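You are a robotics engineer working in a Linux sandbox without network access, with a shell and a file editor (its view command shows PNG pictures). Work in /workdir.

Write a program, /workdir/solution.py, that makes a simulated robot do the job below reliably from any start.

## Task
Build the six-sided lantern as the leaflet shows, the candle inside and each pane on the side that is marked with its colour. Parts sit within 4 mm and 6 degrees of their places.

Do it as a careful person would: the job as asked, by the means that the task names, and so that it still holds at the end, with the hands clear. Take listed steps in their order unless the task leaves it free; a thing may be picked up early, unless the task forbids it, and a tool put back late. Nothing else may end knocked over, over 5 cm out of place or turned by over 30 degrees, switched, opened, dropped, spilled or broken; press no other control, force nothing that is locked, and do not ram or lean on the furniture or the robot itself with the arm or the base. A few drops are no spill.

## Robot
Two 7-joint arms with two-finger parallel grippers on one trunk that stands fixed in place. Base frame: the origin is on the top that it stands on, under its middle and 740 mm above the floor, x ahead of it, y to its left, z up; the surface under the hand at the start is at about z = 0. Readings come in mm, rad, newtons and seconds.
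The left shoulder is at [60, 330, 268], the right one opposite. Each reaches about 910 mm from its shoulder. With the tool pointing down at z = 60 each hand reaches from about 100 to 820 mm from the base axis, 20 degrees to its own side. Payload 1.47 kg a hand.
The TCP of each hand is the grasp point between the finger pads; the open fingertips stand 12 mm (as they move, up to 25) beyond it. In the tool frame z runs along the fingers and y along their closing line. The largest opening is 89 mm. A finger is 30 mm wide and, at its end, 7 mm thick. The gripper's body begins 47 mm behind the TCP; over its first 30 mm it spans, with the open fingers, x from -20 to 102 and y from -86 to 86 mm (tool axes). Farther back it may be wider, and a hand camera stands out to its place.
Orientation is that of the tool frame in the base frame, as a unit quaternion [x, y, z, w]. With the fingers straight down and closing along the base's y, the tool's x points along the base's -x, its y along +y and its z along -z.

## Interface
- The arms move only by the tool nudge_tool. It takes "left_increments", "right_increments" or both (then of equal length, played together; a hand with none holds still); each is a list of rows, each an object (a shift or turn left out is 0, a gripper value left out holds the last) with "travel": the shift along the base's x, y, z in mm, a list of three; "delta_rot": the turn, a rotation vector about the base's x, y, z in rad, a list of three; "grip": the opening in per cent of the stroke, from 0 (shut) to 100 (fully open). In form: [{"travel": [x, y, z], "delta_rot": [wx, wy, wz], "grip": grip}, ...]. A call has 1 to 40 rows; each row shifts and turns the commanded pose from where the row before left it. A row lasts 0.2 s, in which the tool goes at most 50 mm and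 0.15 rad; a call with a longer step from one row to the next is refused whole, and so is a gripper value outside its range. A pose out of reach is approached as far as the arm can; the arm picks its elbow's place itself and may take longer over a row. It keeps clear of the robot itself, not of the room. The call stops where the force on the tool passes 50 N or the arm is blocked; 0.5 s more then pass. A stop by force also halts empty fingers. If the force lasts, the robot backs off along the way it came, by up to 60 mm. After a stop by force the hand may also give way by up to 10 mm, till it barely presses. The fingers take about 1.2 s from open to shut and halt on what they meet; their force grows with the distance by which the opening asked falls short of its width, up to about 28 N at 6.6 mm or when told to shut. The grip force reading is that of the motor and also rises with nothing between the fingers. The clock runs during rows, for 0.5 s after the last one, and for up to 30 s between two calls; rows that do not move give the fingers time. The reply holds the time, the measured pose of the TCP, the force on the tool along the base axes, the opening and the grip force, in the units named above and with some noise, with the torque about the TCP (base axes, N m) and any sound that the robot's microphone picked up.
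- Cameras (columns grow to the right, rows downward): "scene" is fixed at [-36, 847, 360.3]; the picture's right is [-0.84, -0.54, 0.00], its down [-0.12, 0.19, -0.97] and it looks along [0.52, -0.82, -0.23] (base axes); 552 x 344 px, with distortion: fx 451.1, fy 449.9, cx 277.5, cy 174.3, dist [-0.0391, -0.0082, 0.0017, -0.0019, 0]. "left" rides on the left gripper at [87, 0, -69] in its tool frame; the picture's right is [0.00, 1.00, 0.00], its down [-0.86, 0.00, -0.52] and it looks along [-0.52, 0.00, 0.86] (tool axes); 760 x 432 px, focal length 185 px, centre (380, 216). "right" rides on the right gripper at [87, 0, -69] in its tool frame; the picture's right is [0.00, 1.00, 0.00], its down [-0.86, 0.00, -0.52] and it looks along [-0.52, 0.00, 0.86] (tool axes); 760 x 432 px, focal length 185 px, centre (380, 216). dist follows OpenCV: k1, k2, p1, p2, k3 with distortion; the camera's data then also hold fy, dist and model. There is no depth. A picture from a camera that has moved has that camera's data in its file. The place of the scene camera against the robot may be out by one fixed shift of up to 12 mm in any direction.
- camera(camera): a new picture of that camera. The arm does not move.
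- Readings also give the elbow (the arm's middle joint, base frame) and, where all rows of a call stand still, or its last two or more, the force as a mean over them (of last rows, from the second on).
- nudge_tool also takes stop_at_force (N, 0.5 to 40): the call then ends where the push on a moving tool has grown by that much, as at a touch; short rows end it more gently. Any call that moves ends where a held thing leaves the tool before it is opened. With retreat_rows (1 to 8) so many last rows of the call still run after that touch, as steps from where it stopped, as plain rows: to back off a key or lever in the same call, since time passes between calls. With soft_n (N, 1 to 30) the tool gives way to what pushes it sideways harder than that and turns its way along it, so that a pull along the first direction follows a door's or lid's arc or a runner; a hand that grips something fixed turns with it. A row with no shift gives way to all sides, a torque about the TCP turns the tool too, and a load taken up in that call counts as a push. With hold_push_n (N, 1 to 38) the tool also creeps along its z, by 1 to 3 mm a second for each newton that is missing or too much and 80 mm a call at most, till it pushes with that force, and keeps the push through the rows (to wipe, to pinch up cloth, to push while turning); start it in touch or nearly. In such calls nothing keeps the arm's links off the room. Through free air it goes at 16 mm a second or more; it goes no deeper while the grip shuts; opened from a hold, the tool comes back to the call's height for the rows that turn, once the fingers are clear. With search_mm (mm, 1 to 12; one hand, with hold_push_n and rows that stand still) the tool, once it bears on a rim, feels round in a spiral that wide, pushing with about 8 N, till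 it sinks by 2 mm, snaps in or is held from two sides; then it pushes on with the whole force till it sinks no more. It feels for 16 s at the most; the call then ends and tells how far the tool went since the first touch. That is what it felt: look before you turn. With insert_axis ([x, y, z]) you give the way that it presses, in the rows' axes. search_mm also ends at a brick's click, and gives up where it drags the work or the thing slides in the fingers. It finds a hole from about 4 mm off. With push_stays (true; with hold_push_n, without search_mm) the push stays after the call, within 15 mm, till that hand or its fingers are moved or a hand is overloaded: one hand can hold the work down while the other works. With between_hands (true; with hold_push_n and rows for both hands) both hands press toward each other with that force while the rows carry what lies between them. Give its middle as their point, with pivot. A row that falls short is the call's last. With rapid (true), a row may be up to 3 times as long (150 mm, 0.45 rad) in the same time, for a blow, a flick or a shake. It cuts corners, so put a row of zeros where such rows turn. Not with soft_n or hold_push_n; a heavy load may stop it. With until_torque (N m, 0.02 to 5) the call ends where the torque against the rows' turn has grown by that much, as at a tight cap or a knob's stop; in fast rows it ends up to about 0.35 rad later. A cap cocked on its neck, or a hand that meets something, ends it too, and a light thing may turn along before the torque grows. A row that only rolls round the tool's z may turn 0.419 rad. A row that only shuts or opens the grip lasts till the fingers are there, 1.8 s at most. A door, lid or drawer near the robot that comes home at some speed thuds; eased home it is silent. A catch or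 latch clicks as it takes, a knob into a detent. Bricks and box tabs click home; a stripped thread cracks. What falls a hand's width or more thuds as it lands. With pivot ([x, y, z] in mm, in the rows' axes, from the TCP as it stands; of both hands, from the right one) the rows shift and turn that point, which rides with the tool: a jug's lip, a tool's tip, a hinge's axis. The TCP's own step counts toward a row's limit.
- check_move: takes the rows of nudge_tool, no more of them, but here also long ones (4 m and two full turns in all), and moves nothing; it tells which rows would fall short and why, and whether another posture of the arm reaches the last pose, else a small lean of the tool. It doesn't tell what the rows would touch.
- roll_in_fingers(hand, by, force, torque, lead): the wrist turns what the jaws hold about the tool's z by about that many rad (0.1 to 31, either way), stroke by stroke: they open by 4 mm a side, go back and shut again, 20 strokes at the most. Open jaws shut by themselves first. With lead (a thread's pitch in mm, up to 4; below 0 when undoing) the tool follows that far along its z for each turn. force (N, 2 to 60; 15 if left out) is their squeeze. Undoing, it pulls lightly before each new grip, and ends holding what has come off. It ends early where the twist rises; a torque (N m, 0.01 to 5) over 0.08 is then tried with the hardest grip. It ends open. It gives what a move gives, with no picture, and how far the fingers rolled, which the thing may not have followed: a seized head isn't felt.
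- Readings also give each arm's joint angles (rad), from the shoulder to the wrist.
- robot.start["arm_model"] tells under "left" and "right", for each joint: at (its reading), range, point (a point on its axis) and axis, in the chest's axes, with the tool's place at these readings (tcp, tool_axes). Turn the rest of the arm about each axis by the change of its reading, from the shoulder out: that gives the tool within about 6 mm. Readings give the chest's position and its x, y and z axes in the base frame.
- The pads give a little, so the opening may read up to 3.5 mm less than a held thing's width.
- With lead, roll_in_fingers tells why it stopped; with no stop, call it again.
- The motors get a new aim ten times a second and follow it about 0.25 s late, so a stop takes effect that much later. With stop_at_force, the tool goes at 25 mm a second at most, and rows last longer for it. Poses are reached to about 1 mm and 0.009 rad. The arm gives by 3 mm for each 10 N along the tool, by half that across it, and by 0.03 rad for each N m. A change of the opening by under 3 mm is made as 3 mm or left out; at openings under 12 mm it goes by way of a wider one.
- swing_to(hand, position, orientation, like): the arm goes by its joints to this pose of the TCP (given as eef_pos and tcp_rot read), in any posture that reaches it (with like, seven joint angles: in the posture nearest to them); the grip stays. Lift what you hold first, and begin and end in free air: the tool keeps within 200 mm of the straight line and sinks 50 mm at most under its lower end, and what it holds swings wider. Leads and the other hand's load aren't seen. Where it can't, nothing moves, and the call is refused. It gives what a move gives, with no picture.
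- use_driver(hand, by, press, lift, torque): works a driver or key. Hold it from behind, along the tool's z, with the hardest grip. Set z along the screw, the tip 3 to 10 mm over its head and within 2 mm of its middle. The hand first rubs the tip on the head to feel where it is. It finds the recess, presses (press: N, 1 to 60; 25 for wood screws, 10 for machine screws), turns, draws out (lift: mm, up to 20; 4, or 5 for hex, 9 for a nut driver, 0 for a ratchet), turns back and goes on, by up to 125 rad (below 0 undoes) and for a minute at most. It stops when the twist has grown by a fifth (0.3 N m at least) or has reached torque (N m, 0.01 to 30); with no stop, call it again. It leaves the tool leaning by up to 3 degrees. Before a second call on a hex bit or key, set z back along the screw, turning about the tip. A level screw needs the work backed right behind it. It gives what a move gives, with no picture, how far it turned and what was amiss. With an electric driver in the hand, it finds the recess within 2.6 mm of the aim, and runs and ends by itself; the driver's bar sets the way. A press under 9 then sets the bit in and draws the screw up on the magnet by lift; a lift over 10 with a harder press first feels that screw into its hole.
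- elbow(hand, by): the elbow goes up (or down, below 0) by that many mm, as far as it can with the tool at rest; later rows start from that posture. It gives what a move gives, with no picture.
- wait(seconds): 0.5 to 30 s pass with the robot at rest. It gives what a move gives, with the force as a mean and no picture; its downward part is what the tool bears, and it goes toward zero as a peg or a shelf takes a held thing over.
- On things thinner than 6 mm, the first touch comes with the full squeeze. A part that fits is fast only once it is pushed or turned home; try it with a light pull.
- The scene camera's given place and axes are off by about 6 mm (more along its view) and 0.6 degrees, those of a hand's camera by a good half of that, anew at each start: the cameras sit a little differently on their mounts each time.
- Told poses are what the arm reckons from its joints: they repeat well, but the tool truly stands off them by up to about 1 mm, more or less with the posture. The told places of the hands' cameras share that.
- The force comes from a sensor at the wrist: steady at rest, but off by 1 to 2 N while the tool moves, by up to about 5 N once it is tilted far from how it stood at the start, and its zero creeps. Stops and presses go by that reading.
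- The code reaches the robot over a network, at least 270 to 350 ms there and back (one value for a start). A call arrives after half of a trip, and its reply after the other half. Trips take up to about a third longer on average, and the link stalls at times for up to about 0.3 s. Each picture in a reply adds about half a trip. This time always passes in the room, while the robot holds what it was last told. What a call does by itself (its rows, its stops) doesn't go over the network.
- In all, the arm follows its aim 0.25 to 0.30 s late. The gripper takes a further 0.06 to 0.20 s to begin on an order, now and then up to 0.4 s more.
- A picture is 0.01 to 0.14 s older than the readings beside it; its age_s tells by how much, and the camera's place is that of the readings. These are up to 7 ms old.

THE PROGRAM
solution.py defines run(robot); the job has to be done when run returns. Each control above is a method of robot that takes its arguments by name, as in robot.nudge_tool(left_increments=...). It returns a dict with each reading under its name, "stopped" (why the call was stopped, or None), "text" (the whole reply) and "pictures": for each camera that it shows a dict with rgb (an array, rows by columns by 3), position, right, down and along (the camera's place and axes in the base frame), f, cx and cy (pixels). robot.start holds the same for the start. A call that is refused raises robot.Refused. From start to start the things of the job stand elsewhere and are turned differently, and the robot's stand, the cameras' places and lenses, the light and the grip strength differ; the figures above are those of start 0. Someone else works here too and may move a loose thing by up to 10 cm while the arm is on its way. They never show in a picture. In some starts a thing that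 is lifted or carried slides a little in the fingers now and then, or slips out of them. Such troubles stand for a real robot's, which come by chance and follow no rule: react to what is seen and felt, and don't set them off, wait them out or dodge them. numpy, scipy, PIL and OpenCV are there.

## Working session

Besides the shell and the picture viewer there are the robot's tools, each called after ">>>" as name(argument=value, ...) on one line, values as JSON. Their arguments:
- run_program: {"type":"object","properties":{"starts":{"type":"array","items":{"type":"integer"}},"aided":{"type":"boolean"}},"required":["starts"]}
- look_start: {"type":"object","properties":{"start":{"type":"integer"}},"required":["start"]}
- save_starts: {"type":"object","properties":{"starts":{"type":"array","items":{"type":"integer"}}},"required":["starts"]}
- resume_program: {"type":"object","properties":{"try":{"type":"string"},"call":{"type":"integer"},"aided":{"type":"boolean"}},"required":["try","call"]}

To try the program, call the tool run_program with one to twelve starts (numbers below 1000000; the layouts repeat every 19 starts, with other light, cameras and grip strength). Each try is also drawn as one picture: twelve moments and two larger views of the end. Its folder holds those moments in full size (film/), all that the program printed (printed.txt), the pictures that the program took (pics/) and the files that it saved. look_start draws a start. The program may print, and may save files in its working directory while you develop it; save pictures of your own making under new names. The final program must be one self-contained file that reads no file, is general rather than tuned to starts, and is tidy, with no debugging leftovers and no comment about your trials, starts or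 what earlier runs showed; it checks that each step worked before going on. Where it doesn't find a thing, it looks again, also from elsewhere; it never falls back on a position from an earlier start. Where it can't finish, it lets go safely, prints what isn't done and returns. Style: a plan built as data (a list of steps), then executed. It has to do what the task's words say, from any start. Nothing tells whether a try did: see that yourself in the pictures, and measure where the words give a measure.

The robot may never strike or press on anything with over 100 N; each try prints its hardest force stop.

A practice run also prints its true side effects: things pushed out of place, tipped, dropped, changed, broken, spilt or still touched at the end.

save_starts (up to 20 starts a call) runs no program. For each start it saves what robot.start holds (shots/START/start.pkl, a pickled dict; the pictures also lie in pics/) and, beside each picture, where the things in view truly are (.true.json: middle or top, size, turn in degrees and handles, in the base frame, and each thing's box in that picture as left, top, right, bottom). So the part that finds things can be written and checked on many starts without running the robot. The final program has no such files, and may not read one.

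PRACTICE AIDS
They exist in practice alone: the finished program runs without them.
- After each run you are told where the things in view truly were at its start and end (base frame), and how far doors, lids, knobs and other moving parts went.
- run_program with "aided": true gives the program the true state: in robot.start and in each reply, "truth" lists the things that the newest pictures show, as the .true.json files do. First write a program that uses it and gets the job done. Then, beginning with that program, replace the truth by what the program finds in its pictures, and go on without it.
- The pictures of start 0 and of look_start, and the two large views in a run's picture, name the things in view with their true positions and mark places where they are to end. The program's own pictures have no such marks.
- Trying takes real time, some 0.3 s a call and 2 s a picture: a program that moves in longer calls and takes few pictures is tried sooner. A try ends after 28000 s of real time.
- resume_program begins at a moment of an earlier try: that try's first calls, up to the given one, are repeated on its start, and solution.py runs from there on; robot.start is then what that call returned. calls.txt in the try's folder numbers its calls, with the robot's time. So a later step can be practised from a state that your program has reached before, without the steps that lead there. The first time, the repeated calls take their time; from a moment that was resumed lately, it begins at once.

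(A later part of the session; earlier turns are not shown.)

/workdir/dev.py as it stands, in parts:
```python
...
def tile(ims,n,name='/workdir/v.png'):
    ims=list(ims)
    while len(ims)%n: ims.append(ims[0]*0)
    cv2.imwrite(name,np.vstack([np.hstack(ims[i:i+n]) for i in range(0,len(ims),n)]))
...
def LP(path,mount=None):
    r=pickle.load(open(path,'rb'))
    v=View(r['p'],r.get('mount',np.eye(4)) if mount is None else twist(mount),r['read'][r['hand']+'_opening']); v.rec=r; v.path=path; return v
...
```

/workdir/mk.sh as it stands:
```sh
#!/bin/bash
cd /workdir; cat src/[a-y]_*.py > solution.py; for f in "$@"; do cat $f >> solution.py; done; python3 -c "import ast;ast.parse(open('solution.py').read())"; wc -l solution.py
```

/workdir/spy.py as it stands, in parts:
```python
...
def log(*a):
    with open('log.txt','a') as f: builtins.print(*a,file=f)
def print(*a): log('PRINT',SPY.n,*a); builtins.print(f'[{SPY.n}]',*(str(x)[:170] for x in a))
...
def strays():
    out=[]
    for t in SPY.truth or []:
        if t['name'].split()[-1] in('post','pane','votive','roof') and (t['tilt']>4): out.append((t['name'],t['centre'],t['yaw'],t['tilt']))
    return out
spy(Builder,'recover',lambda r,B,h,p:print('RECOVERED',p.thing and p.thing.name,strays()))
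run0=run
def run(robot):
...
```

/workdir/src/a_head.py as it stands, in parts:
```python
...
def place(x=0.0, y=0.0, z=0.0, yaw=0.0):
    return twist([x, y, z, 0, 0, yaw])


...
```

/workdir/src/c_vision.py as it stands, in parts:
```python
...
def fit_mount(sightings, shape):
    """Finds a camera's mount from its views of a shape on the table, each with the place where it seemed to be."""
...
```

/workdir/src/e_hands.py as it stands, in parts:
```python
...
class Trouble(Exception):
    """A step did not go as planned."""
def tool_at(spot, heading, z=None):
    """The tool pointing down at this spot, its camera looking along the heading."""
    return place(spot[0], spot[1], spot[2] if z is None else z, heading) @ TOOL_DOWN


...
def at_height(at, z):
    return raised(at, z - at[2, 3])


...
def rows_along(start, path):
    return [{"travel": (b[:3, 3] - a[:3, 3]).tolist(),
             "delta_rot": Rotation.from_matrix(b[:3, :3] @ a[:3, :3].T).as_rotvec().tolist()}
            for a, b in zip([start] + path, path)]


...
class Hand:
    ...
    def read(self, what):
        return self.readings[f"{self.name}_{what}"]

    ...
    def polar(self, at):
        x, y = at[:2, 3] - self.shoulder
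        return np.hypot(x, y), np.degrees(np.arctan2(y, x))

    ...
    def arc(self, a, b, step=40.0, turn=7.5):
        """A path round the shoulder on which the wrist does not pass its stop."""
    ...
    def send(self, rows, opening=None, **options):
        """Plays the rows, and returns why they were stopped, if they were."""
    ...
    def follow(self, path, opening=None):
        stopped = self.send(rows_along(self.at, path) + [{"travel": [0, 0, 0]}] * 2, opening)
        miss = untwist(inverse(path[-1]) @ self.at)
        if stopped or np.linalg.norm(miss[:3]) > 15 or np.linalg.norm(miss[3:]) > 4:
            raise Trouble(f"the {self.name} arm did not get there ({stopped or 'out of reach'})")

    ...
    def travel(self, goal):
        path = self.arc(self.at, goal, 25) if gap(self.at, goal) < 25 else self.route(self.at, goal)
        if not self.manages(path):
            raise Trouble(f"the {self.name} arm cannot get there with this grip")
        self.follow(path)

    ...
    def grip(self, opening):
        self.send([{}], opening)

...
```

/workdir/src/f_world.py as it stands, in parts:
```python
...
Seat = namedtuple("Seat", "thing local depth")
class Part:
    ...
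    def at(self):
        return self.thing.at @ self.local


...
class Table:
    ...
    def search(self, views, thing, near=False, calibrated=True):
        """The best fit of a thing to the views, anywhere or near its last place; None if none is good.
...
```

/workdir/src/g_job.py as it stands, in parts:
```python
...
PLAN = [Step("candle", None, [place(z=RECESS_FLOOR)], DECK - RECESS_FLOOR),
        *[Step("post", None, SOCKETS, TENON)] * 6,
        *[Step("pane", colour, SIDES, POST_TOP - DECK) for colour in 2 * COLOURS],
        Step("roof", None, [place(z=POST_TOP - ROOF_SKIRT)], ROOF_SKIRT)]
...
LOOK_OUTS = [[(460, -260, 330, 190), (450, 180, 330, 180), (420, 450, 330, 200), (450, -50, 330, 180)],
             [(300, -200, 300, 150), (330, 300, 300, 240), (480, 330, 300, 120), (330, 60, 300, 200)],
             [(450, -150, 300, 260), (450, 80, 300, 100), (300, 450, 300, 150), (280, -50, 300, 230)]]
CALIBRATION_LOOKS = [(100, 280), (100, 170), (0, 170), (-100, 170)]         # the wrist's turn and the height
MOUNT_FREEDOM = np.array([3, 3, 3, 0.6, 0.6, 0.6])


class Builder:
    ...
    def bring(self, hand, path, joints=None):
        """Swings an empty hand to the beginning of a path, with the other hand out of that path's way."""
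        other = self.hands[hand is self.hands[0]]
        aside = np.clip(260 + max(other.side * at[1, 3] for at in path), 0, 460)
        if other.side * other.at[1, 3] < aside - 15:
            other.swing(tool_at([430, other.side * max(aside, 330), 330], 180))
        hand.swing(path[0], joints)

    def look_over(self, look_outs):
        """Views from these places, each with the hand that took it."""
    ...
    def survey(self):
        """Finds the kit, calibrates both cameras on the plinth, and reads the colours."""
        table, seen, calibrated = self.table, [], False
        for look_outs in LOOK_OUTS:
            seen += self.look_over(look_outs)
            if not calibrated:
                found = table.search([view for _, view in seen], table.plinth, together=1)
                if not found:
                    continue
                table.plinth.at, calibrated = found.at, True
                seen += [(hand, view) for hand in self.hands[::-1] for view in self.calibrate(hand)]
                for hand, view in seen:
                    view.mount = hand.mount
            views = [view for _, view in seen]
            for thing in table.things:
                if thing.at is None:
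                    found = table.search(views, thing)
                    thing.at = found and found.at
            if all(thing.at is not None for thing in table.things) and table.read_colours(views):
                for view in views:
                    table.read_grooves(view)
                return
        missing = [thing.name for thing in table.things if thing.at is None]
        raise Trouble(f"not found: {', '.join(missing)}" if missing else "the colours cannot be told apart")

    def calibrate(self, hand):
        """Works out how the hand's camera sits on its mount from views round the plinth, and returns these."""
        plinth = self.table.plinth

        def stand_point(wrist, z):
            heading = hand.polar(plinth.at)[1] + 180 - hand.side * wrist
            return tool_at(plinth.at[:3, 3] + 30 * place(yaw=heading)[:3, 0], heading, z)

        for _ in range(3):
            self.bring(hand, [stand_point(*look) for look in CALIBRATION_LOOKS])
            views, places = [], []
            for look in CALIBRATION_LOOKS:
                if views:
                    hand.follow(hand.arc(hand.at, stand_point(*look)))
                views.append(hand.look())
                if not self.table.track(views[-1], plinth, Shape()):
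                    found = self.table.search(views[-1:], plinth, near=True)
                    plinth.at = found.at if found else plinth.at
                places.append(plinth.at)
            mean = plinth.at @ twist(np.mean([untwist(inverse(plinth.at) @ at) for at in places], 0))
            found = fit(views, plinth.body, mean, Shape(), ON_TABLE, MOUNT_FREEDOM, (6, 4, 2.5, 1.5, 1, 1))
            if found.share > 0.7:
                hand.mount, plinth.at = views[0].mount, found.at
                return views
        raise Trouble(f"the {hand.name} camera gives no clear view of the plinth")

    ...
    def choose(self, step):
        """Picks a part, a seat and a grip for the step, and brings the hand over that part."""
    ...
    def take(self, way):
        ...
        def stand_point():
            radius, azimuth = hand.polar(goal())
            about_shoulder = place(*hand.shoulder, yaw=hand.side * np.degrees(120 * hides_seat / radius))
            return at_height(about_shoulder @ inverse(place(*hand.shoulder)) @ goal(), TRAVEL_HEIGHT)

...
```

```bash
cd /workdir && python3 - <<'EOF'
p='src/g_job.py'; s=open(p).read()
s=s.replace('''MOUNT_FREEDOM = np.array([3, 3, 3, 0.6, 0.6, 0.6])
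''','')
s=s.replace('''table.plinth, together=1)''','''table.plinth, calibrated=False)''')
s=s.replace('''table.plinth.at, calibrated = found.at, True''','''table.plinth.at, calibrated = at_height(found.at, 0), True''')
old=s[s.index('            views, places = [], []\n'):s.index('        raise Trouble(f"the {hand.name} camera gives')]
new='''            sightings = []
            for look in CALIBRATION_LOOKS:
                hand.follow(hand.arc(hand.at, stand_point(*look)))
                view = hand.look()
                found = self.table.search([view], plinth, near=True, calibrated=False)
                if found:
                    plinth.at = at_height(found.at, 0)
                    sightings.append((view, found.at))
            found = len(sightings) > 2 and fit_mount(sightings, plinth.body)
            if found and found.share > 0.7:
                hand.mount, plinth.at = sightings[0][0].mount, found.at
                return [view for view, _ in sightings]
'''
s=s.replace(old,new); open(p,'w').write(s)
EOF
cat > drop.py <<'EOF'

def run0(robot):
    B=Builder(robot); B.survey(); T=B.table
    rng=np.random.default_rng(int(abs(T.plinth.at[0,3])*1000))
    def around(hand,spot,tag):
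        for wrist in (100,0,-100):
            h=hand.polar(place(*spot[:2]))[1]+180-hand.side*wrist
            g=tool_at(np.r_[spot[:2],0]+30*place(yaw=h)[:3,0],h,280)
            try:
                if wrist==100: B.bring(hand,[g])
                else: hand.travel(g)
            except Trouble as t: print(t); continue
            hand.look()
    steps=[PLAN[1],PLAN[7],PLAN[8],PLAN[9],PLAN[1],PLAN[0],PLAN[-1]]
    T.parts[0].fitted=False
    for step in steps:
        try:
            fs=T.free_seats
            T.free_seats=lambda st:[Seat(T.plinth,at,st.depth) for at in st.seats]
            way=B.choose(step); h=way.hand; B.take(way)
            end=at_height(way.path[-1],280); u=rng.uniform(-0.1,1.0)
            path=h.arc(h.at,end); n=max(1,int(u*len(path)))
            rows=rows_along(h.at,path); k=max(0,n-2)
            rows=rows[:k]+[dict(r,grip=min(100,(way.part.kind.width+14)/0.89)) for r in rows[k:k+4]]
            h.send(rows); h.part=None; h.grip(way.part.kind.opening); robot.wait(seconds=2)
            log('DROP',SPY.n,step.kind,step.colour,T.parts.index(way.part),h.at[:3,3].round())
            around(h,h.at[:3,3],'a')
            B.look_over(LOOK_OUTS[0])
            print('DROPPED',step.kind,step.colour,strays())
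        except Trouble as t: print('trouble',t)
EOF
sed -i 's/^run0=run$/run0=globals().get("run0",run)/' spy.py; ./mk.sh drop.py spy.py
```

```text
1379 solution.py
```

>>> run_program(starts=[0,1,3,4,6,7,8,9], aided=true)

```text
start 0: the program ran to its end; ended at 473 s after 259 calls; force stops 0; side effects: hex post3 was dropped, not set down; hex roof was dropped, not set down; hex post0 was dropped, not set down; picture: runs/023_start0/film.png
truly, at the start (base frame, mm): lantern plinth middle [448.0, 64.0, 11.0], turned -6.0 degrees; lantern post middle [193.0, 278.0, 70.0], turned -59.0 degrees; lantern post middle [222.0, 231.0, 70.0], turned -59.0 degrees; lantern post middle [250.0, 184.0, 70.0], turned -59.0 degrees; lantern post middle [245.0, 309.0, 70.0], turned -59.0 degrees; lantern post middle [273.0, 262.0, 70.0], turned -59.0 degrees; lantern post middle [302.0, 215.0, 70.0], turned -59.0 degrees; orange pane middle [415.0, -73.0, 62.0], turned -103.0 degrees; green pane middle [469.0, -86.0, 62.0], turned -103.0 degrees; blue pane middle [396.0, -155.0, 62.0], turned -103.0 degrees; orange pane middle [503.0, -181.0, 62.0], turned -103.0 degrees; green pane middle [518.0, -98.0, 62.0], turned -103.0 degrees; blue pane middle [449.0, -168.0, 62.0], turned -103.0 degrees; flameless votive middle [222.0, 70.0, 34.0], turned -107.0 degrees; lantern roof middle [539.0, 352.0, 51.0], turned 161.0 degrees; post holder middle [247.0, 247.0, 11.0], turned -59.0 degrees
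truly, at the end (base frame, mm): lantern plinth middle [448.0, 64.0, 11.0], turned -6.0 degrees; lantern post middle [268.0, 213.0, 31.0], turned -133.0 degrees; lantern post middle [222.0, 231.0, 70.0], turned -59.0 degrees; lantern post middle [250.0, 184.0, 70.0], turned -59.0 degrees; lantern post middle [355.0, 163.0, 9.0], turned -164.0 degrees; lantern post middle [273.0, 262.0, 70.0], turned -59.0 degrees; lantern post middle [302.0, 215.0, 70.0], turned -59.0 degrees; orange pane middle [334.0, -160.0, 2.0], turned -7.0 degrees; green pane middle [357.0, 41.0, 13.0], turned -156.0 degrees; blue pane middle [365.0, -273.0, 26.0], turned -103.0 degrees; orange pane middle [503.0, -181.0, 62.0], turned -103.0 degrees; green pane middle [518.0, -98.0, 62.0], turned -103.0 degrees; blue pane middle [449.0, -168.0, 62.0], turned -103.0 degrees; flameless votive middle [198.0, -30.0, 19.0], turned 146.0 degrees; lantern roof middle [499.0, 142.0, 65.0], turned 137.0 degrees; leaflet middle [667.0, -8.0, 133.0], turned -90.0 degrees
[43] SOUND ['heard: thud']
[59] DROPPED post None [('lantern post', [268.0, 213.0, 31.0], -133.0, 90)]
[77] SOUND ['heard: thud']
[93] DROPPED pane blue [('lantern post', [268.0, 213.0, 31.0], -133.0, 90), ('blue pane', [365.0, -273.0, 26.0], -103.0, 90)]
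[110] SOUND ['heard: thud']
[126] DROPPED pane green [('lantern post', [268.0, 213.0, 31.0], -133.0, 90), ('green pane', [357.0, 41.0, 13.0], -156.0, 90), ('blue pane', [365.0, -273.0, 26.0], -103.0, 90)]
[144] SOUND ['heard: thud']
[160] DROPPED pane orange [('lantern post', [268.0, 213.0, 31.0], -133.0, 90), ('orange pane', [334.0, -160.0, 2.0], -7.0, 90), ('green pane', [357.0, 41.0, 13.0], -156.0, 90), ('blue pane', [365.
[174] SOUND ['heard: thud']
[190] DROPPED post None [('lantern post', [268.0, 213.0, 31.0], -133.0, 90), ('lantern post', [355.0, 163.0, 9.0], -164.0, 90), ('orange pane', [334.0, -160.0, 2.0], -7.0, 90), ('green pane', [3
[208] SOUND ['heard: thud']
[224] DROPPED candle None [('lantern post', [268.0, 213.0, 31.0], -133.0, 90), ('lantern post', [355.0, 163.0, 9.0], -164.0, 90), ('orange pane', [334.0, -160.0, 2.0], -7.0, 90), ('green pane', [3
[243] SOUND ['heard: thud']
[259] DROPPED roof None [('lantern post', [268.0, 213.0, 31.0], -133.0, 90), ('lantern post', [355.0, 163.0, 9.0], -164.0, 90), ('orange pane', [334.0, -160.0, 2.0], -7.0, 90), ('green pane', [3
time 472.0 cpu 13

start 1: the program ran to its end; ended at 325 s after 178 calls; force stops 0; side effects: none; picture: runs/023_start1/film.png
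truly, at the start (base frame, mm): lantern plinth middle [226.0, 97.0, 11.0], turned 67.0 degrees; lantern post middle [212.0, 414.0, 70.0], turned -92.0 degrees; lantern post middle [210.0, 359.0, 70.0], turned -92.0 degrees; lantern post middle [208.0, 304.0, 70.0], turned -92.0 degrees; lantern post middle [272.0, 411.0, 70.0], turned -92.0 degrees; lantern post middle [270.0, 356.0, 70.0], turned -92.0 degrees; lantern post middle [268.0, 301.0, 70.0], turned -92.0 degrees; orange pane middle [314.0, -153.0, 62.0], turned -62.0 degrees; green pane middle [363.0, -127.0, 62.0], turned -62.0 degrees; blue pane middle [353.0, -227.0, 62.0], turned -62.0 degrees; orange pane middle [450.0, -176.0, 62.0], turned -62.0 degrees; green pane middle [408.0, -103.0, 62.0], turned -62.0 degrees; blue pane middle [402.0, -202.0, 62.0], turned -62.0 degrees; flameless votive middle [359.0, 79.0, 34.0], turned -90.0 degrees; lantern roof middle [427.0, 453.0, 51.0], turned 74.0 degrees; pane holder middle [381.0, -165.0, 12.0], turned -62.0 degrees
truly, at the end (base frame, mm): lantern plinth middle [226.0, 97.0, 11.0], turned 67.0 degrees; lantern post middle [212.0, 414.0, 70.0], turned -92.0 degrees; lantern post middle [210.0, 358.0, 70.0], turned -95.0 degrees; lantern post middle [15.0, 218.0, 9.0], turned -39.0 degrees; lantern post middle [272.0, 411.0, 70.0], turned -92.0 degrees; lantern post middle [270.0, 356.0, 70.0], turned -92.0 degrees; lantern post middle [268.0, 301.0, 70.0], turned -92.0 degrees; orange pane middle [333.0, -52.0, 2.0], turned 135.0 degrees; green pane middle [321.0, 51.0, 15.0], turned 170.0 degrees; blue pane middle [282.0, 48.0, 25.0], turned 92.0 degrees; orange pane middle [450.0, -176.0, 62.0], turned -62.0 degrees; green pane middle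 [408.0, -104.0, 62.0], turned -62.0 degrees; blue pane middle [401.0, -202.0, 62.0], turned -62.0 degrees; flameless votive middle [371.0, 79.0, 34.0], turned -93.0 degrees; lantern roof middle [427.0, 453.0, 51.0], turned 74.0 degrees; post holder middle [240.0, 358.0, 11.0], turned -92.0 degrees
[44] SOUND ['heard: thud']
[60] DROPPED post None [('lantern post', [15.0, 218.0, 9.0], -39.0, 90)]
[73] SOUND ['heard: thud']
[89] DROPPED pane blue [('lantern post', [15.0, 218.0, 9.0], -39.0, 90), ('blue pane', [263.0, 67.0, 24.0], 61.0, 90)]
[106] SOUND ['heard: thud']
[122] DROPPED pane green [('lantern post', [15.0, 218.0, 9.0], -39.0, 90), ('green pane', [318.0, 51.0, 15.0], 171.0, 87), ('blue pane', [279.0, 49.0, 26.0], 91.0, 68)]
[139] SOUND ['heard: thud, thud']
[155] DROPPED pane orange [('lantern post', [15.0, 218.0, 9.0], -39.0, 90), ('orange pane', [333.0, -52.0, 2.0], 135.0, 90), ('green pane', [321.0, 51.0, 15.0], 170.0, 87), ('blue pane', [282.0, 4
[168] stopped follow<glide<rise<take stopped in row 5 (left hand): the held thing left the tool; the comman [209.9, 358.8, 195.9]
[168] trouble the left arm did not get there (stopped in row 5 (left hand): the held thing left the tool; the commanded pose is now the measured one)
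[173] trouble it slipped out of the fingers
[178] trouble it slipped out of the fingers
time 324.0 cpu 12

start 3: the program ran to its end; ended at 449 s after 246 calls; force stops 0; side effects: hex roof was dropped, not set down; hex post0 was dropped, not set down; hex post3 was dropped, not set down; picture: runs/023_start3/film.png
truly, at the start (base frame, mm): lantern plinth middle [429.0, -2.0, 11.0], turned 180.0 degrees; lantern post middle [156.0, 172.0, 70.0], turned -62.0 degrees; lantern post middle [182.0, 123.0, 70.0], turned -62.0 degrees; lantern post middle [207.0, 74.0, 70.0], turned -62.0 degrees; lantern post middle [209.0, 200.0, 70.0], turned -62.0 degrees; lantern post middle [235.0, 151.0, 70.0], turned -62.0 degrees; lantern post middle [260.0, 102.0, 70.0], turned -62.0 degrees; orange pane middle [359.0, -189.0, 62.0], turned -123.0 degrees; green pane middle [406.0, -219.0, 62.0], turned -123.0 degrees; blue pane middle [314.0, -260.0, 62.0], turned -123.0 degrees; orange pane middle [406.0, -319.0, 62.0], turned -123.0 degrees; green pane middle [449.0, -247.0, 62.0], turned -123.0 degrees; blue pane middle [360.0, -290.0, 62.0], turned -123.0 degrees; flameless votive middle [260.0, -4.0, 34.0], turned -114.0 degrees; lantern roof middle [457.0, 353.0, 51.0], turned -152.0 degrees; pane holder middle [381.0, -253.0, 12.0], turned -123.0 degrees
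truly, at the end (base frame, mm): lantern plinth middle [429.0, -2.0, 11.0], turned 180.0 degrees; lantern post middle [320.0, -91.0, 9.0], turned -170.0 degrees; lantern post middle [182.0, 123.0, 70.0], turned -62.0 degrees; lantern post middle [207.0, 74.0, 70.0], turned -62.0 degrees; lantern post middle [298.0, 147.0, 9.0], turned 54.0 degrees; lantern post middle [235.0, 151.0, 70.0], turned -63.0 degrees; lantern post middle [260.0, 102.0, 70.0], turned -62.0 degrees; orange pane middle [446.0, -97.0, 17.0], turned -10.0 degrees; green pane middle [337.0, -88.0, 21.0], turned -101.0 degrees; blue pane middle [309.0, -242.0, 50.0], turned 92.0 degrees; orange pane middle [406.0, -319.0, 62.0], turned -123.0 degrees; green pane middle [449.0, -247.0, 62.0], turned -123.0 degrees; blue pane middle [360.0, -290.0, 62.0], turned -123.0 degrees; flameless votive middle [308.0, 93.0, 19.0], turned -159.0 degrees; lantern roof middle [469.0, 295.0, 51.0], turned -159.0 degrees; leaflet middle [658.0, -32.0, 133.0], turned -91.0 degrees
[42] SOUND ['heard: thud']
[59] DROPPED post None [('lantern post', [318.0, -91.0, 9.0], 10.0, 90)]
[72] SOUND ['heard: thud']
[88] DROPPED pane blue [('lantern post', [318.0, -91.0, 9.0], 10.0, 90), ('blue pane', [309.0, -242.0, 50.0], -86.0, 90)]
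[103] SOUND ['heard: thud']
[119] DROPPED pane green [('lantern post', [315.0, -91.0, 9.0], 10.0, 90), ('green pane', [337.0, -63.0, 21.0], -127.0, 92), ('blue pane', [309.0, -242.0, 50.0], 40.0, 90)]
[135] SOUND ['heard: thud']
[151] DROPPED pane orange [('lantern post', [315.0, -91.0, 9.0], 10.0, 90), ('orange pane', [446.0, -97.0, 17.0], -10.0, 74), ('green pane', [337.0, -63.0, 21.0], -127.0, 92), ('blue pane', [309.0
[170] SOUND ['heard: thud']
[186] DROPPED post None [('lantern post', [315.0, -91.0, 9.0], 10.0, 90), ('lantern post', [296.0, 143.0, 9.0], 48.0, 90), ('orange pane', [446.0, -97.0, 17.0], -10.0, 74), ('green pane', [337.0
[199] SOUND ['heard: thud']
[215] DROPPED candle None [('lantern post', [320.0, -91.0, 9.0], -170.0, 90), ('lantern post', [298.0, 147.0, 9.0], 54.0, 90), ('orange pane', [446.0, -97.0, 17.0], -10.0, 74), ('green pane', [337
[230] SOUND ['heard: thud']
[246] DROPPED roof None [('lantern post', [320.0, -91.0, 9.0], -170.0, 90), ('lantern post', [298.0, 147.0, 9.0], 54.0, 90), ('orange pane', [446.0, -97.0, 17.0], -10.0, 74), ('green pane', [337
time 448.5 cpu 12

start 4: the program ran to its end; ended at 457 s after 251 calls; force stops 0; side effects: hex post0 was dropped, not set down; hex roof was dropped, not set down; hex post1 was dropped, not set down; picture: runs/023_start4/film.png
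truly, at the start (base frame, mm): lantern plinth middle [349.0, 17.0, 11.0], turned 174.0 degrees; lantern post middle [285.0, 320.0, 70.0], turned -90.0 degrees; lantern post middle [285.0, 265.0, 70.0], turned -90.0 degrees; lantern post middle [285.0, 210.0, 70.0], turned -90.0 degrees; lantern post middle [345.0, 320.0, 70.0], turned -90.0 degrees; lantern post middle [345.0, 265.0, 70.0], turned -90.0 degrees; lantern post middle [345.0, 210.0, 70.0], turned -90.0 degrees; orange pane middle [221.0, -142.0, 62.0], turned -101.0 degrees; green pane middle [275.0, -153.0, 62.0], turned -101.0 degrees; blue pane middle [205.0, -224.0, 62.0], turned -101.0 degrees; orange pane middle [313.0, -246.0, 62.0], turned -101.0 degrees; green pane middle [326.0, -163.0, 62.0], turned -101.0 degrees; blue pane middle [259.0, -235.0, 62.0], turned -101.0 degrees; flameless votive middle [202.0, 139.0, 34.0], turned -78.0 degrees; lantern roof middle [450.0, 224.0, 51.0], turned -92.0 degrees; post holder middle [315.0, 265.0, 11.0], turned -90.0 degrees
truly, at the end (base frame, mm): lantern plinth middle [349.0, 17.0, 11.0], turned 174.0 degrees; lantern post middle [309.0, 265.0, 31.0], turned -159.0 degrees; lantern post middle [388.0, 106.0, 9.0], turned 44.0 degrees; lantern post middle [285.0, 210.0, 70.0], turned -90.0 degrees; lantern post middle [345.0, 320.0, 70.0], turned -90.0 degrees; lantern post middle [345.0, 265.0, 70.0], turned -90.0 degrees; lantern post middle [352.0, 203.0, 71.0], turned -91.0 degrees; orange pane middle [153.0, -55.0, 2.0], turned -5.0 degrees; green pane middle [267.0, -183.0, 26.0], turned -102.0 degrees; blue pane middle [251.0, -49.0, 2.0], turned 50.0 degrees; orange pane middle [314.0, -247.0, 62.0], turned -101.0 degrees; green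 pane middle [331.0, -164.0, 62.0], turned -101.0 degrees; blue pane middle [256.0, -235.0, 62.0], turned -101.0 degrees; flameless votive middle [241.0, 27.0, 19.0], turned 105.0 degrees; lantern roof middle [480.0, 219.0, 51.0], turned -139.0 degrees; leaflet middle [662.0, -6.0, 133.0], turned -91.0 degrees
[47] SOUND ['heard: thud']
[63] DROPPED post None [('lantern post', [309.0, 265.0, 31.0], -159.0, 90), ('lantern post', [352.0, 203.0, 71.0], -91.0, 10)]
[78] SOUND ['heard: thud']
[94] DROPPED pane blue [('lantern post', [309.0, 265.0, 31.0], -159.0, 90), ('lantern post', [352.0, 203.0, 71.0], -91.0, 10), ('blue pane', [299.0, 9.0, 24.0], 135.0, 90)]
[109] SOUND ['heard: thud']
[125] DROPPED pane green [('lantern post', [309.0, 265.0, 31.0], -159.0, 90), ('lantern post', [352.0, 203.0, 71.0], -91.0, 10), ('orange pane', [216.0, -140.0, 62.0], -101.0, 5), ('green pane', 
[138] SOUND ['heard: thud']
[154] DROPPED pane orange [('lantern post', [309.0, 265.0, 31.0], -159.0, 90), ('lantern post', [352.0, 203.0, 71.0], -91.0, 10), ('orange pane', [191.0, -32.0, 2.0], 37.0, 90), ('green pane', [26
[168] SOUND ['heard: thud']
[184] DROPPED post None [('lantern post', [309.0, 265.0, 31.0], -159.0, 90), ('lantern post', [388.0, 106.0, 9.0], 44.0, 90), ('lantern post', [352.0, 203.0, 71.0], -91.0, 10), ('orange pane', [
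[203] SOUND ['heard: thud']
[219] DROPPED candle None [('lantern post', [309.0, 265.0, 31.0], -159.0, 90), ('lantern post', [388.0, 106.0, 9.0], 44.0, 90), ('lantern post', [352.0, 203.0, 71.0], -91.0, 10), ('orange pane', [
[235] SOUND ['heard: thud']
[251] DROPPED roof None [('lantern post', [309.0, 265.0, 31.0], -159.0, 90), ('lantern post', [388.0, 106.0, 9.0], 44.0, 90), ('lantern post', [352.0, 203.0, 71.0], -91.0, 10), ('orange pane', [
time 456.3 cpu 12

start 6: the program ran to its end; ended at 477 s after 252 calls; force stops 0; side effects: none; picture: runs/023_start6/film.png
truly, at the start (base frame, mm): lantern plinth middle [409.0, -72.0, 11.0], turned 174.0 degrees; lantern post middle [284.0, 264.0, 70.0], turned -82.0 degrees; lantern post middle [293.0, 210.0, 70.0], turned -82.0 degrees; lantern post middle [301.0, 155.0, 70.0], turned -82.0 degrees; lantern post middle [344.0, 273.0, 70.0], turned -82.0 degrees; lantern post middle [352.0, 219.0, 70.0], turned -82.0 degrees; lantern post middle [360.0, 164.0, 70.0], turned -82.0 degrees; orange pane middle [265.0, -212.0, 62.0], turned -113.0 degrees; green pane middle [316.0, -233.0, 62.0], turned -113.0 degrees; blue pane middle [232.0, -289.0, 62.0], turned -113.0 degrees; orange pane middle [333.0, -332.0, 62.0], turned -113.0 degrees; green pane middle [363.0, -254.0, 62.0], turned -113.0 degrees; blue pane middle [283.0, -311.0, 62.0], turned -113.0 degrees; flameless votive middle [118.0, 237.0, 34.0], turned 164.0 degrees; lantern roof middle [567.0, 306.0, 51.0], turned -74.0 degrees; pane holder middle [297.0, -271.0, 12.0], turned -113.0 degrees
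truly, at the end (base frame, mm): lantern plinth middle [409.0, -72.0, 11.0], turned 174.0 degrees; lantern post middle [301.0, 48.0, 9.0], turned -50.0 degrees; lantern post middle [416.0, 68.0, 9.0], turned 157.0 degrees; lantern post middle [301.0, 155.0, 70.0], turned -82.0 degrees; lantern post middle [344.0, 273.0, 70.0], turned -82.0 degrees; lantern post middle [352.0, 219.0, 70.0], turned -82.0 degrees; lantern post middle [360.0, 164.0, 70.0], turned -82.0 degrees; orange pane middle [303.0, -233.0, 26.0], turned -130.0 degrees; green pane middle [319.0, -134.0, 15.0], turned 160.0 degrees; blue pane middle [369.0, -159.0, 18.0], turned -23.0 degrees; orange pane middle [333.0, -333.0, 62.0], turned -113.0 degrees; green pane middle [368.0, -256.0, 62.0], turned -113.0 degrees; blue pane middle [283.0, -311.0, 62.0], turned -113.0 degrees; flameless votive middle [189.0, 234.0, 19.0], turned 110.0 degrees; lantern roof middle [649.0, 302.0, 51.0], turned -159.0 degrees; leaflet middle [644.0, -83.0, 133.0], turned -81.0 degrees
[46] SOUND ['heard: thud']
[62] DROPPED post None [('lantern post', [302.0, 48.0, 9.0], 130.0, 90)]
[78] SOUND ['heard: thud']
[94] DROPPED pane blue [('lantern post', [302.0, 48.0, 9.0], 130.0, 90), ('blue pane', [352.0, -149.0, 19.0], -31.0, 70)]
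[111] SOUND ['heard: thud']
[127] DROPPED pane green [('lantern post', [302.0, 48.0, 9.0], 130.0, 90), ('green pane', [319.0, -134.0, 15.0], 160.0, 100), ('blue pane', [369.0, -159.0, 18.0], -23.0, 72)]
[140] SOUND ['heard: thud']
[156] DROPPED pane orange [('lantern post', [302.0, 48.0, 9.0], 130.0, 90), ('orange pane', [303.0, -233.0, 26.0], -130.0, 90), ('green pane', [319.0, -134.0, 15.0], 160.0, 100), ('blue pane', [36
[175] SOUND ['heard: thud']
[191] DROPPED post None [('lantern post', [301.0, 48.0, 9.0], -50.0, 90), ('lantern post', [416.0, 68.0, 9.0], 157.0, 90), ('orange pane', [303.0, -233.0, 26.0], -130.0, 90), ('green pane', [319
[206] SOUND ['heard: thud']
[222] DROPPED candle None [('lantern post', [301.0, 48.0, 9.0], -50.0, 90), ('lantern post', [416.0, 68.0, 9.0], 157.0, 90), ('orange pane', [303.0, -233.0, 26.0], -130.0, 90), ('green pane', [319
[236] SOUND ['heard: thud']
[252] DROPPED roof None [('lantern post', [301.0, 48.0, 9.0], -50.0, 90), ('lantern post', [416.0, 68.0, 9.0], 157.0, 90), ('orange pane', [303.0, -233.0, 26.0], -130.0, 90), ('green pane', [319
time 476.5 cpu 13

start 7: the program ran to its end; ended at 476 s after 253 calls; force stops 0; side effects: hex roof was dropped, not set down; hex post0 was dropped, not set down; hex post1 was dropped, not set down; picture: runs/023_start7/film.png
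truly, at the start (base frame, mm): lantern plinth middle [416.0, -73.0, 11.0], turned 37.0 degrees; lantern post middle [302.0, 247.0, 70.0], turned -107.0 degrees; lantern post middle [286.0, 195.0, 70.0], turned -107.0 degrees; lantern post middle [270.0, 142.0, 70.0], turned -107.0 degrees; lantern post middle [359.0, 230.0, 70.0], turned -107.0 degrees; lantern post middle [343.0, 177.0, 70.0], turned -107.0 degrees; lantern post middle [327.0, 125.0, 70.0], turned -107.0 degrees; orange pane middle [321.0, -291.0, 62.0], turned -62.0 degrees; green pane middle [370.0, -265.0, 62.0], turned -62.0 degrees; blue pane middle [361.0, -365.0, 62.0], turned -62.0 degrees; orange pane middle [458.0, -312.0, 62.0], turned -62.0 degrees; green pane middle [415.0, -240.0, 62.0], turned -62.0 degrees; blue pane middle [410.0, -338.0, 62.0], turned -62.0 degrees; flameless votive middle [249.0, 34.0, 34.0], turned 75.0 degrees; lantern roof middle [508.0, 258.0, 51.0], turned 140.0 degrees; post holder middle [315.0, 186.0, 11.0], turned -107.0 degrees
truly, at the end (base frame, mm): lantern plinth middle [416.0, -73.0, 11.0], turned 37.0 degrees; lantern post middle [313.0, -69.0, 9.0], turned 167.0 degrees; lantern post middle [289.0, 59.0, 9.0], turned 27.0 degrees; lantern post middle [270.0, 142.0, 70.0], turned -107.0 degrees; lantern post middle [359.0, 230.0, 70.0], turned -107.0 degrees; lantern post middle [343.0, 177.0, 70.0], turned -107.0 degrees; lantern post middle [331.0, 116.0, 71.0], turned -107.0 degrees; orange pane middle [383.0, -157.0, 28.0], turned -21.0 degrees; green pane middle [413.0, -118.0, 24.0], turned -16.0 degrees; blue pane middle [459.0, -387.0, 2.0], turned -61.0 degrees; orange pane middle [458.0, -312.0, 62.0], turned -61.0 degrees;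 green pane middle [414.0, -240.0, 62.0], turned -61.0 degrees; blue pane middle [411.0, -337.0, 62.0], turned -61.0 degrees; flameless votive middle [156.0, -337.0, 19.0], turned 8.0 degrees; lantern roof middle [491.0, 143.0, 51.0], turned 129.0 degrees; leaflet middle [653.0, -119.0, 133.0], turned -90.0 degrees
[46] SOUND ['heard: thud, thud']
[63] DROPPED post None [('lantern post', [313.0, -69.0, 9.0], 167.0, 90)]
[78] SOUND ['heard: thud']
[94] DROPPED pane blue [('lantern post', [313.0, -69.0, 9.0], 167.0, 90), ('blue pane', [459.0, -387.0, 2.0], -61.0, 90), ('blue pane', [411.0, -337.0, 62.0], -62.0, 5)]
[109] SOUND ['heard: thud']
[125] DROPPED pane green [('lantern post', [313.0, -69.0, 9.0], 167.0, 90), ('green pane', [413.0, -119.0, 24.0], -16.0, 90), ('blue pane', [459.0, -387.0, 2.0], -61.0, 90), ('blue pane', [411.0,
[139] SOUND ['heard: thud']
[155] DROPPED pane orange [('lantern post', [313.0, -69.0, 9.0], 167.0, 90), ('orange pane', [383.0, -157.0, 28.0], -21.0, 90), ('green pane', [413.0, -118.0, 24.0], -16.0, 90), ('blue pane', [459
[174] SOUND ['heard: thud']
[190] DROPPED post None [('lantern post', [313.0, -69.0, 9.0], 167.0, 90), ('lantern post', [289.0, 62.0, 18.0], 73.0, 99), ('lantern post', [331.0, 116.0, 71.0], -107.0, 9), ('orange pane', [38
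[206] SOUND ['heard: thud']
[223] DROPPED candle None [('lantern post', [313.0, -69.0, 9.0], 167.0, 90), ('lantern post', [289.0, 59.0, 9.0], 27.0, 90), ('lantern post', [331.0, 116.0, 71.0], -107.0, 9), ('orange pane', [383
[237] SOUND ['heard: thud']
[253] DROPPED roof None [('lantern post', [313.0, -69.0, 9.0], 167.0, 90), ('lantern post', [289.0, 59.0, 9.0], 27.0, 90), ('lantern post', [331.0, 116.0, 71.0], -107.0, 9), ('orange pane', [383
time 475.5 cpu 13

start 8: the program ran to its end; ended at 482 s after 248 calls; force stops 0; side effects: hex post2 was dropped, not set down; hex roof was dropped, not set down; hex post1 was dropped, not set down; picture: runs/023_start8/film.png
truly, at the start (base frame, mm): lantern plinth middle [350.0, 128.0, 11.0], turned 157.0 degrees; lantern post middle [218.0, 467.0, 70.0], turned -105.0 degrees; lantern post middle [204.0, 414.0, 70.0], turned -105.0 degrees; lantern post middle [190.0, 361.0, 70.0], turned -105.0 degrees; lantern post middle [276.0, 452.0, 70.0], turned -105.0 degrees; lantern post middle [262.0, 399.0, 70.0], turned -105.0 degrees; lantern post middle [248.0, 345.0, 70.0], turned -105.0 degrees; orange pane middle [255.0, -46.0, 62.0], turned -92.0 degrees; green pane middle [310.0, -48.0, 62.0], turned -92.0 degrees; blue pane middle [252.0, -130.0, 62.0], turned -92.0 degrees; orange pane middle [362.0, -134.0, 62.0], turned -92.0 degrees; green pane middle [361.0, -49.0, 62.0], turned -92.0 degrees; blue pane middle [307.0, -132.0, 62.0], turned -92.0 degrees; flameless votive middle [178.0, 163.0, 34.0], turned -93.0 degrees; lantern roof middle [428.0, 441.0, 51.0], turned -54.0 degrees; leaflet middle [579.0, 100.0, 133.0], turned -90.0 degrees
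truly, at the end (base frame, mm): lantern plinth middle [350.0, 128.0, 11.0], turned 157.0 degrees; lantern post middle [218.0, 467.0, 70.0], turned -105.0 degrees; lantern post middle [313.0, 271.0, 9.0], turned -153.0 degrees; lantern post middle [302.0, 131.0, 31.0], turned 8.0 degrees; lantern post middle [276.0, 452.0, 70.0], turned -105.0 degrees; lantern post middle [262.0, 399.0, 70.0], turned -105.0 degrees; lantern post middle [248.0, 345.0, 70.0], turned -105.0 degrees; orange pane middle [387.0, 27.0, 2.0], turned -75.0 degrees; green pane middle [269.0, 58.0, 2.0], turned -130.0 degrees; blue pane middle [259.0, -287.0, 2.0], turned 138.0 degrees; orange pane middle [362.0, -134.0, 62.0], turned -92.0 degrees; green pane middle [367.0, -50.0, 62.0], turned -92.0 degrees; blue pane middle [307.0, -132.0, 62.0], turned -92.0 degrees; flameless votive middle [302.0, 15.0, 23.0], turned -112.0 degrees; lantern roof middle [417.0, 427.0, 51.0], turned -84.0 degrees; leaflet middle [579.0, 100.0, 133.0], turned -90.0 degrees
[58] SOUND ['heard: thud']
[74] DROPPED post None [('lantern post', [298.0, 127.0, 31.0], 0.0, 90)]
[92] SOUND ['heard: thud']
[108] DROPPED pane blue [('lantern post', [298.0, 127.0, 31.0], 0.0, 90), ('blue pane', [301.0, -63.0, 78.0], -103.0, 5)]
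[123] trouble the fingers did not close on it
[127] SOUND ['heard: thud, thud']
[138] SOUND ['heard: thud']
[154] DROPPED pane orange [('lantern post', [302.0, 131.0, 31.0], 8.0, 90), ('orange pane', [374.0, 23.0, 15.0], -66.0, 97), ('green pane', [269.0, 58.0, 2.0], -130.0, 90), ('blue pane', [259.0, -
[168] SOUND ['heard: thud']
[184] DROPPED post None [('lantern post', [313.0, 271.0, 9.0], -153.0, 90), ('lantern post', [302.0, 131.0, 31.0], 8.0, 90), ('orange pane', [374.0, 23.0, 15.0], -66.0, 97), ('green pane', [269.
[201] SOUND ['heard: thud']
[217] DROPPED candle None [('lantern post', [313.0, 271.0, 9.0], -153.0, 90), ('lantern post', [302.0, 131.0, 31.0], 8.0, 90), ('orange pane', [387.0, 27.0, 2.0], -75.0, 90), ('green pane', [269.0
[232] SOUND ['heard: thud']
[248] DROPPED roof None [('lantern post', [313.0, 271.0, 9.0], -153.0, 90), ('lantern post', [302.0, 131.0, 31.0], 8.0, 90), ('orange pane', [387.0, 27.0, 2.0], -75.0, 90), ('green pane', [269.0
time 480.6 cpu 14

start 9: the program ran to its end; ended at 491 s after 266 calls; force stops 0; side effects: hex post1 was dropped, not set down; hex roof was dropped, not set down; hex post0 was dropped, not set down; picture: runs/023_start9/film.png
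truly, at the start (base frame, mm): lantern plinth middle [408.0, 76.0, 11.0], turned -164.0 degrees; lantern post middle [197.0, 290.0, 70.0], turned -88.0 degrees; lantern post middle [199.0, 235.0, 70.0], turned -88.0 degrees; lantern post middle [201.0, 180.0, 70.0], turned -88.0 degrees; lantern post middle [256.0, 292.0, 70.0], turned -88.0 degrees; lantern post middle [259.0, 238.0, 70.0], turned -88.0 degrees; lantern post middle [261.0, 183.0, 70.0], turned -88.0 degrees; orange pane middle [312.0, -177.0, 62.0], turned -78.0 degrees; green pane middle [366.0, -165.0, 62.0], turned -78.0 degrees; blue pane middle [330.0, -259.0, 62.0], turned -78.0 degrees; orange pane middle [438.0, -236.0, 62.0], turned -78.0 degrees; green pane middle [416.0, -154.0, 62.0], turned -78.0 degrees; blue pane middle [384.0, -247.0, 62.0], turned -78.0 degrees; flameless votive middle [307.0, -58.0, 34.0], turned 55.0 degrees; lantern roof middle [457.0, 312.0, 51.0], turned -81.0 degrees; leaflet middle [654.0, 9.0, 133.0], turned -91.0 degrees
truly, at the end (base frame, mm): lantern plinth middle [408.0, 75.0, 11.0], turned -164.0 degrees; lantern post middle [327.0, 261.0, 19.0], turned -178.0 degrees; lantern post middle [243.0, 129.0, 23.0], turned 67.0 degrees; lantern post middle [201.0, 180.0, 70.0], turned -88.0 degrees; lantern post middle [257.0, 293.0, 70.0], turned -88.0 degrees; lantern post middle [259.0, 238.0, 70.0], turned -87.0 degrees; lantern post middle [261.0, 182.0, 70.0], turned -88.0 degrees; orange pane middle [338.0, -155.0, 26.0], turned -152.0 degrees; green pane middle [394.0, -127.0, 73.0], turned -82.0 degrees; blue pane middle [356.0, -248.0, 68.0], turned -82.0 degrees; orange pane middle [438.0, -236.0, 62.0], turned -78.0 degrees; green pane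 middle [422.0, -153.0, 62.0], turned -78.0 degrees; blue pane middle [386.0, -247.0, 62.0], turned -78.0 degrees; flameless votive middle [274.0, 55.0, 19.0], turned -104.0 degrees; lantern roof middle [455.0, 137.0, 66.0], turned -113.0 degrees; leaflet middle [654.0, 9.0, 133.0], turned -91.0 degrees
[49] SOUND ['heard: thud']
[65] DROPPED post None [('lantern post', [327.0, 261.0, 19.0], -178.0, 100), ('lantern post', [260.0, 231.0, 71.0], -88.0, 7)]
[83] SOUND ['heard: thud']
[99] DROPPED pane blue [('lantern post', [327.0, 261.0, 19.0], -178.0, 100), ('lantern post', [260.0, 231.0, 71.0], -88.0, 7), ('blue pane', [364.0, -237.0, 73.0], -78.0, 26), ('blue pane', [38
[114] SOUND ['heard: thud']
[130] DROPPED pane green [('lantern post', [327.0, 261.0, 19.0], -178.0, 100), ('lantern post', [260.0, 231.0, 71.0], -88.0, 7), ('green pane', [395.0, -127.0, 73.0], -82.0, 30), ('blue pane', [3
[145] SOUND ['heard: thud']
[161] DROPPED pane orange [('lantern post', [327.0, 261.0, 19.0], -178.0, 100), ('lantern post', [260.0, 231.0, 71.0], -88.0, 7), ('orange pane', [338.0, -155.0, 26.0], -152.0, 90), ('green pane',
[180] SOUND ['heard: thud']
[196] DROPPED post None [('lantern post', [327.0, 261.0, 19.0], -178.0, 100), ('lantern post', [243.0, 129.0, 23.0], 67.0, 104), ('orange pane', [338.0, -155.0, 26.0], -152.0, 90), ('green pane'
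[214] SOUND ['heard: thud']
[230] DROPPED candle None [('lantern post', [327.0, 261.0, 19.0], -178.0, 100), ('lantern post', [243.0, 129.0, 23.0], 67.0, 104), ('orange pane', [338.0, -155.0, 26.0], -152.0, 90), ('green pane'
[250] SOUND ['heard: thud']
[266] DROPPED roof None [('lantern post', [327.0, 261.0, 19.0], -178.0, 100), ('lantern post', [243.0, 129.0, 23.0], 67.0, 104), ('orange pane', [338.0, -155.0, 26.0], -152.0, 90), ('green pane'
time 490.1 cpu 13
```

```bash
cd /workdir && cat > t24.py <<'EOF'
exec(open('dev.py').read())
def drops(run):
    out=[]
    for d in sorted(glob.glob(f'runs/{run:03d}_start*')):
        F=sorted(glob.glob(d+'/p*.pkl'))
        for l in open(d+'/log.txt'):
            if l.startswith('DROP '):
                w=l.split(); n=int(w[1]); out.append((d,w[2],w[3],int(w[4]),[f for f in F if n<int(f[-7:-4])<=n+17][:7]))
    return out
if __name__=='__main__' and len(sys.argv)>1 and sys.argv[1]=='show':
    ims=[]
    for d,k,c,i,F in drops(23):
        if k=='roof':
            ims.append(LP(F[-1]).rgb[...,::-1])
    tile(ims,2)
EOF
python3 t24.py show
```

```text
(no output)
```

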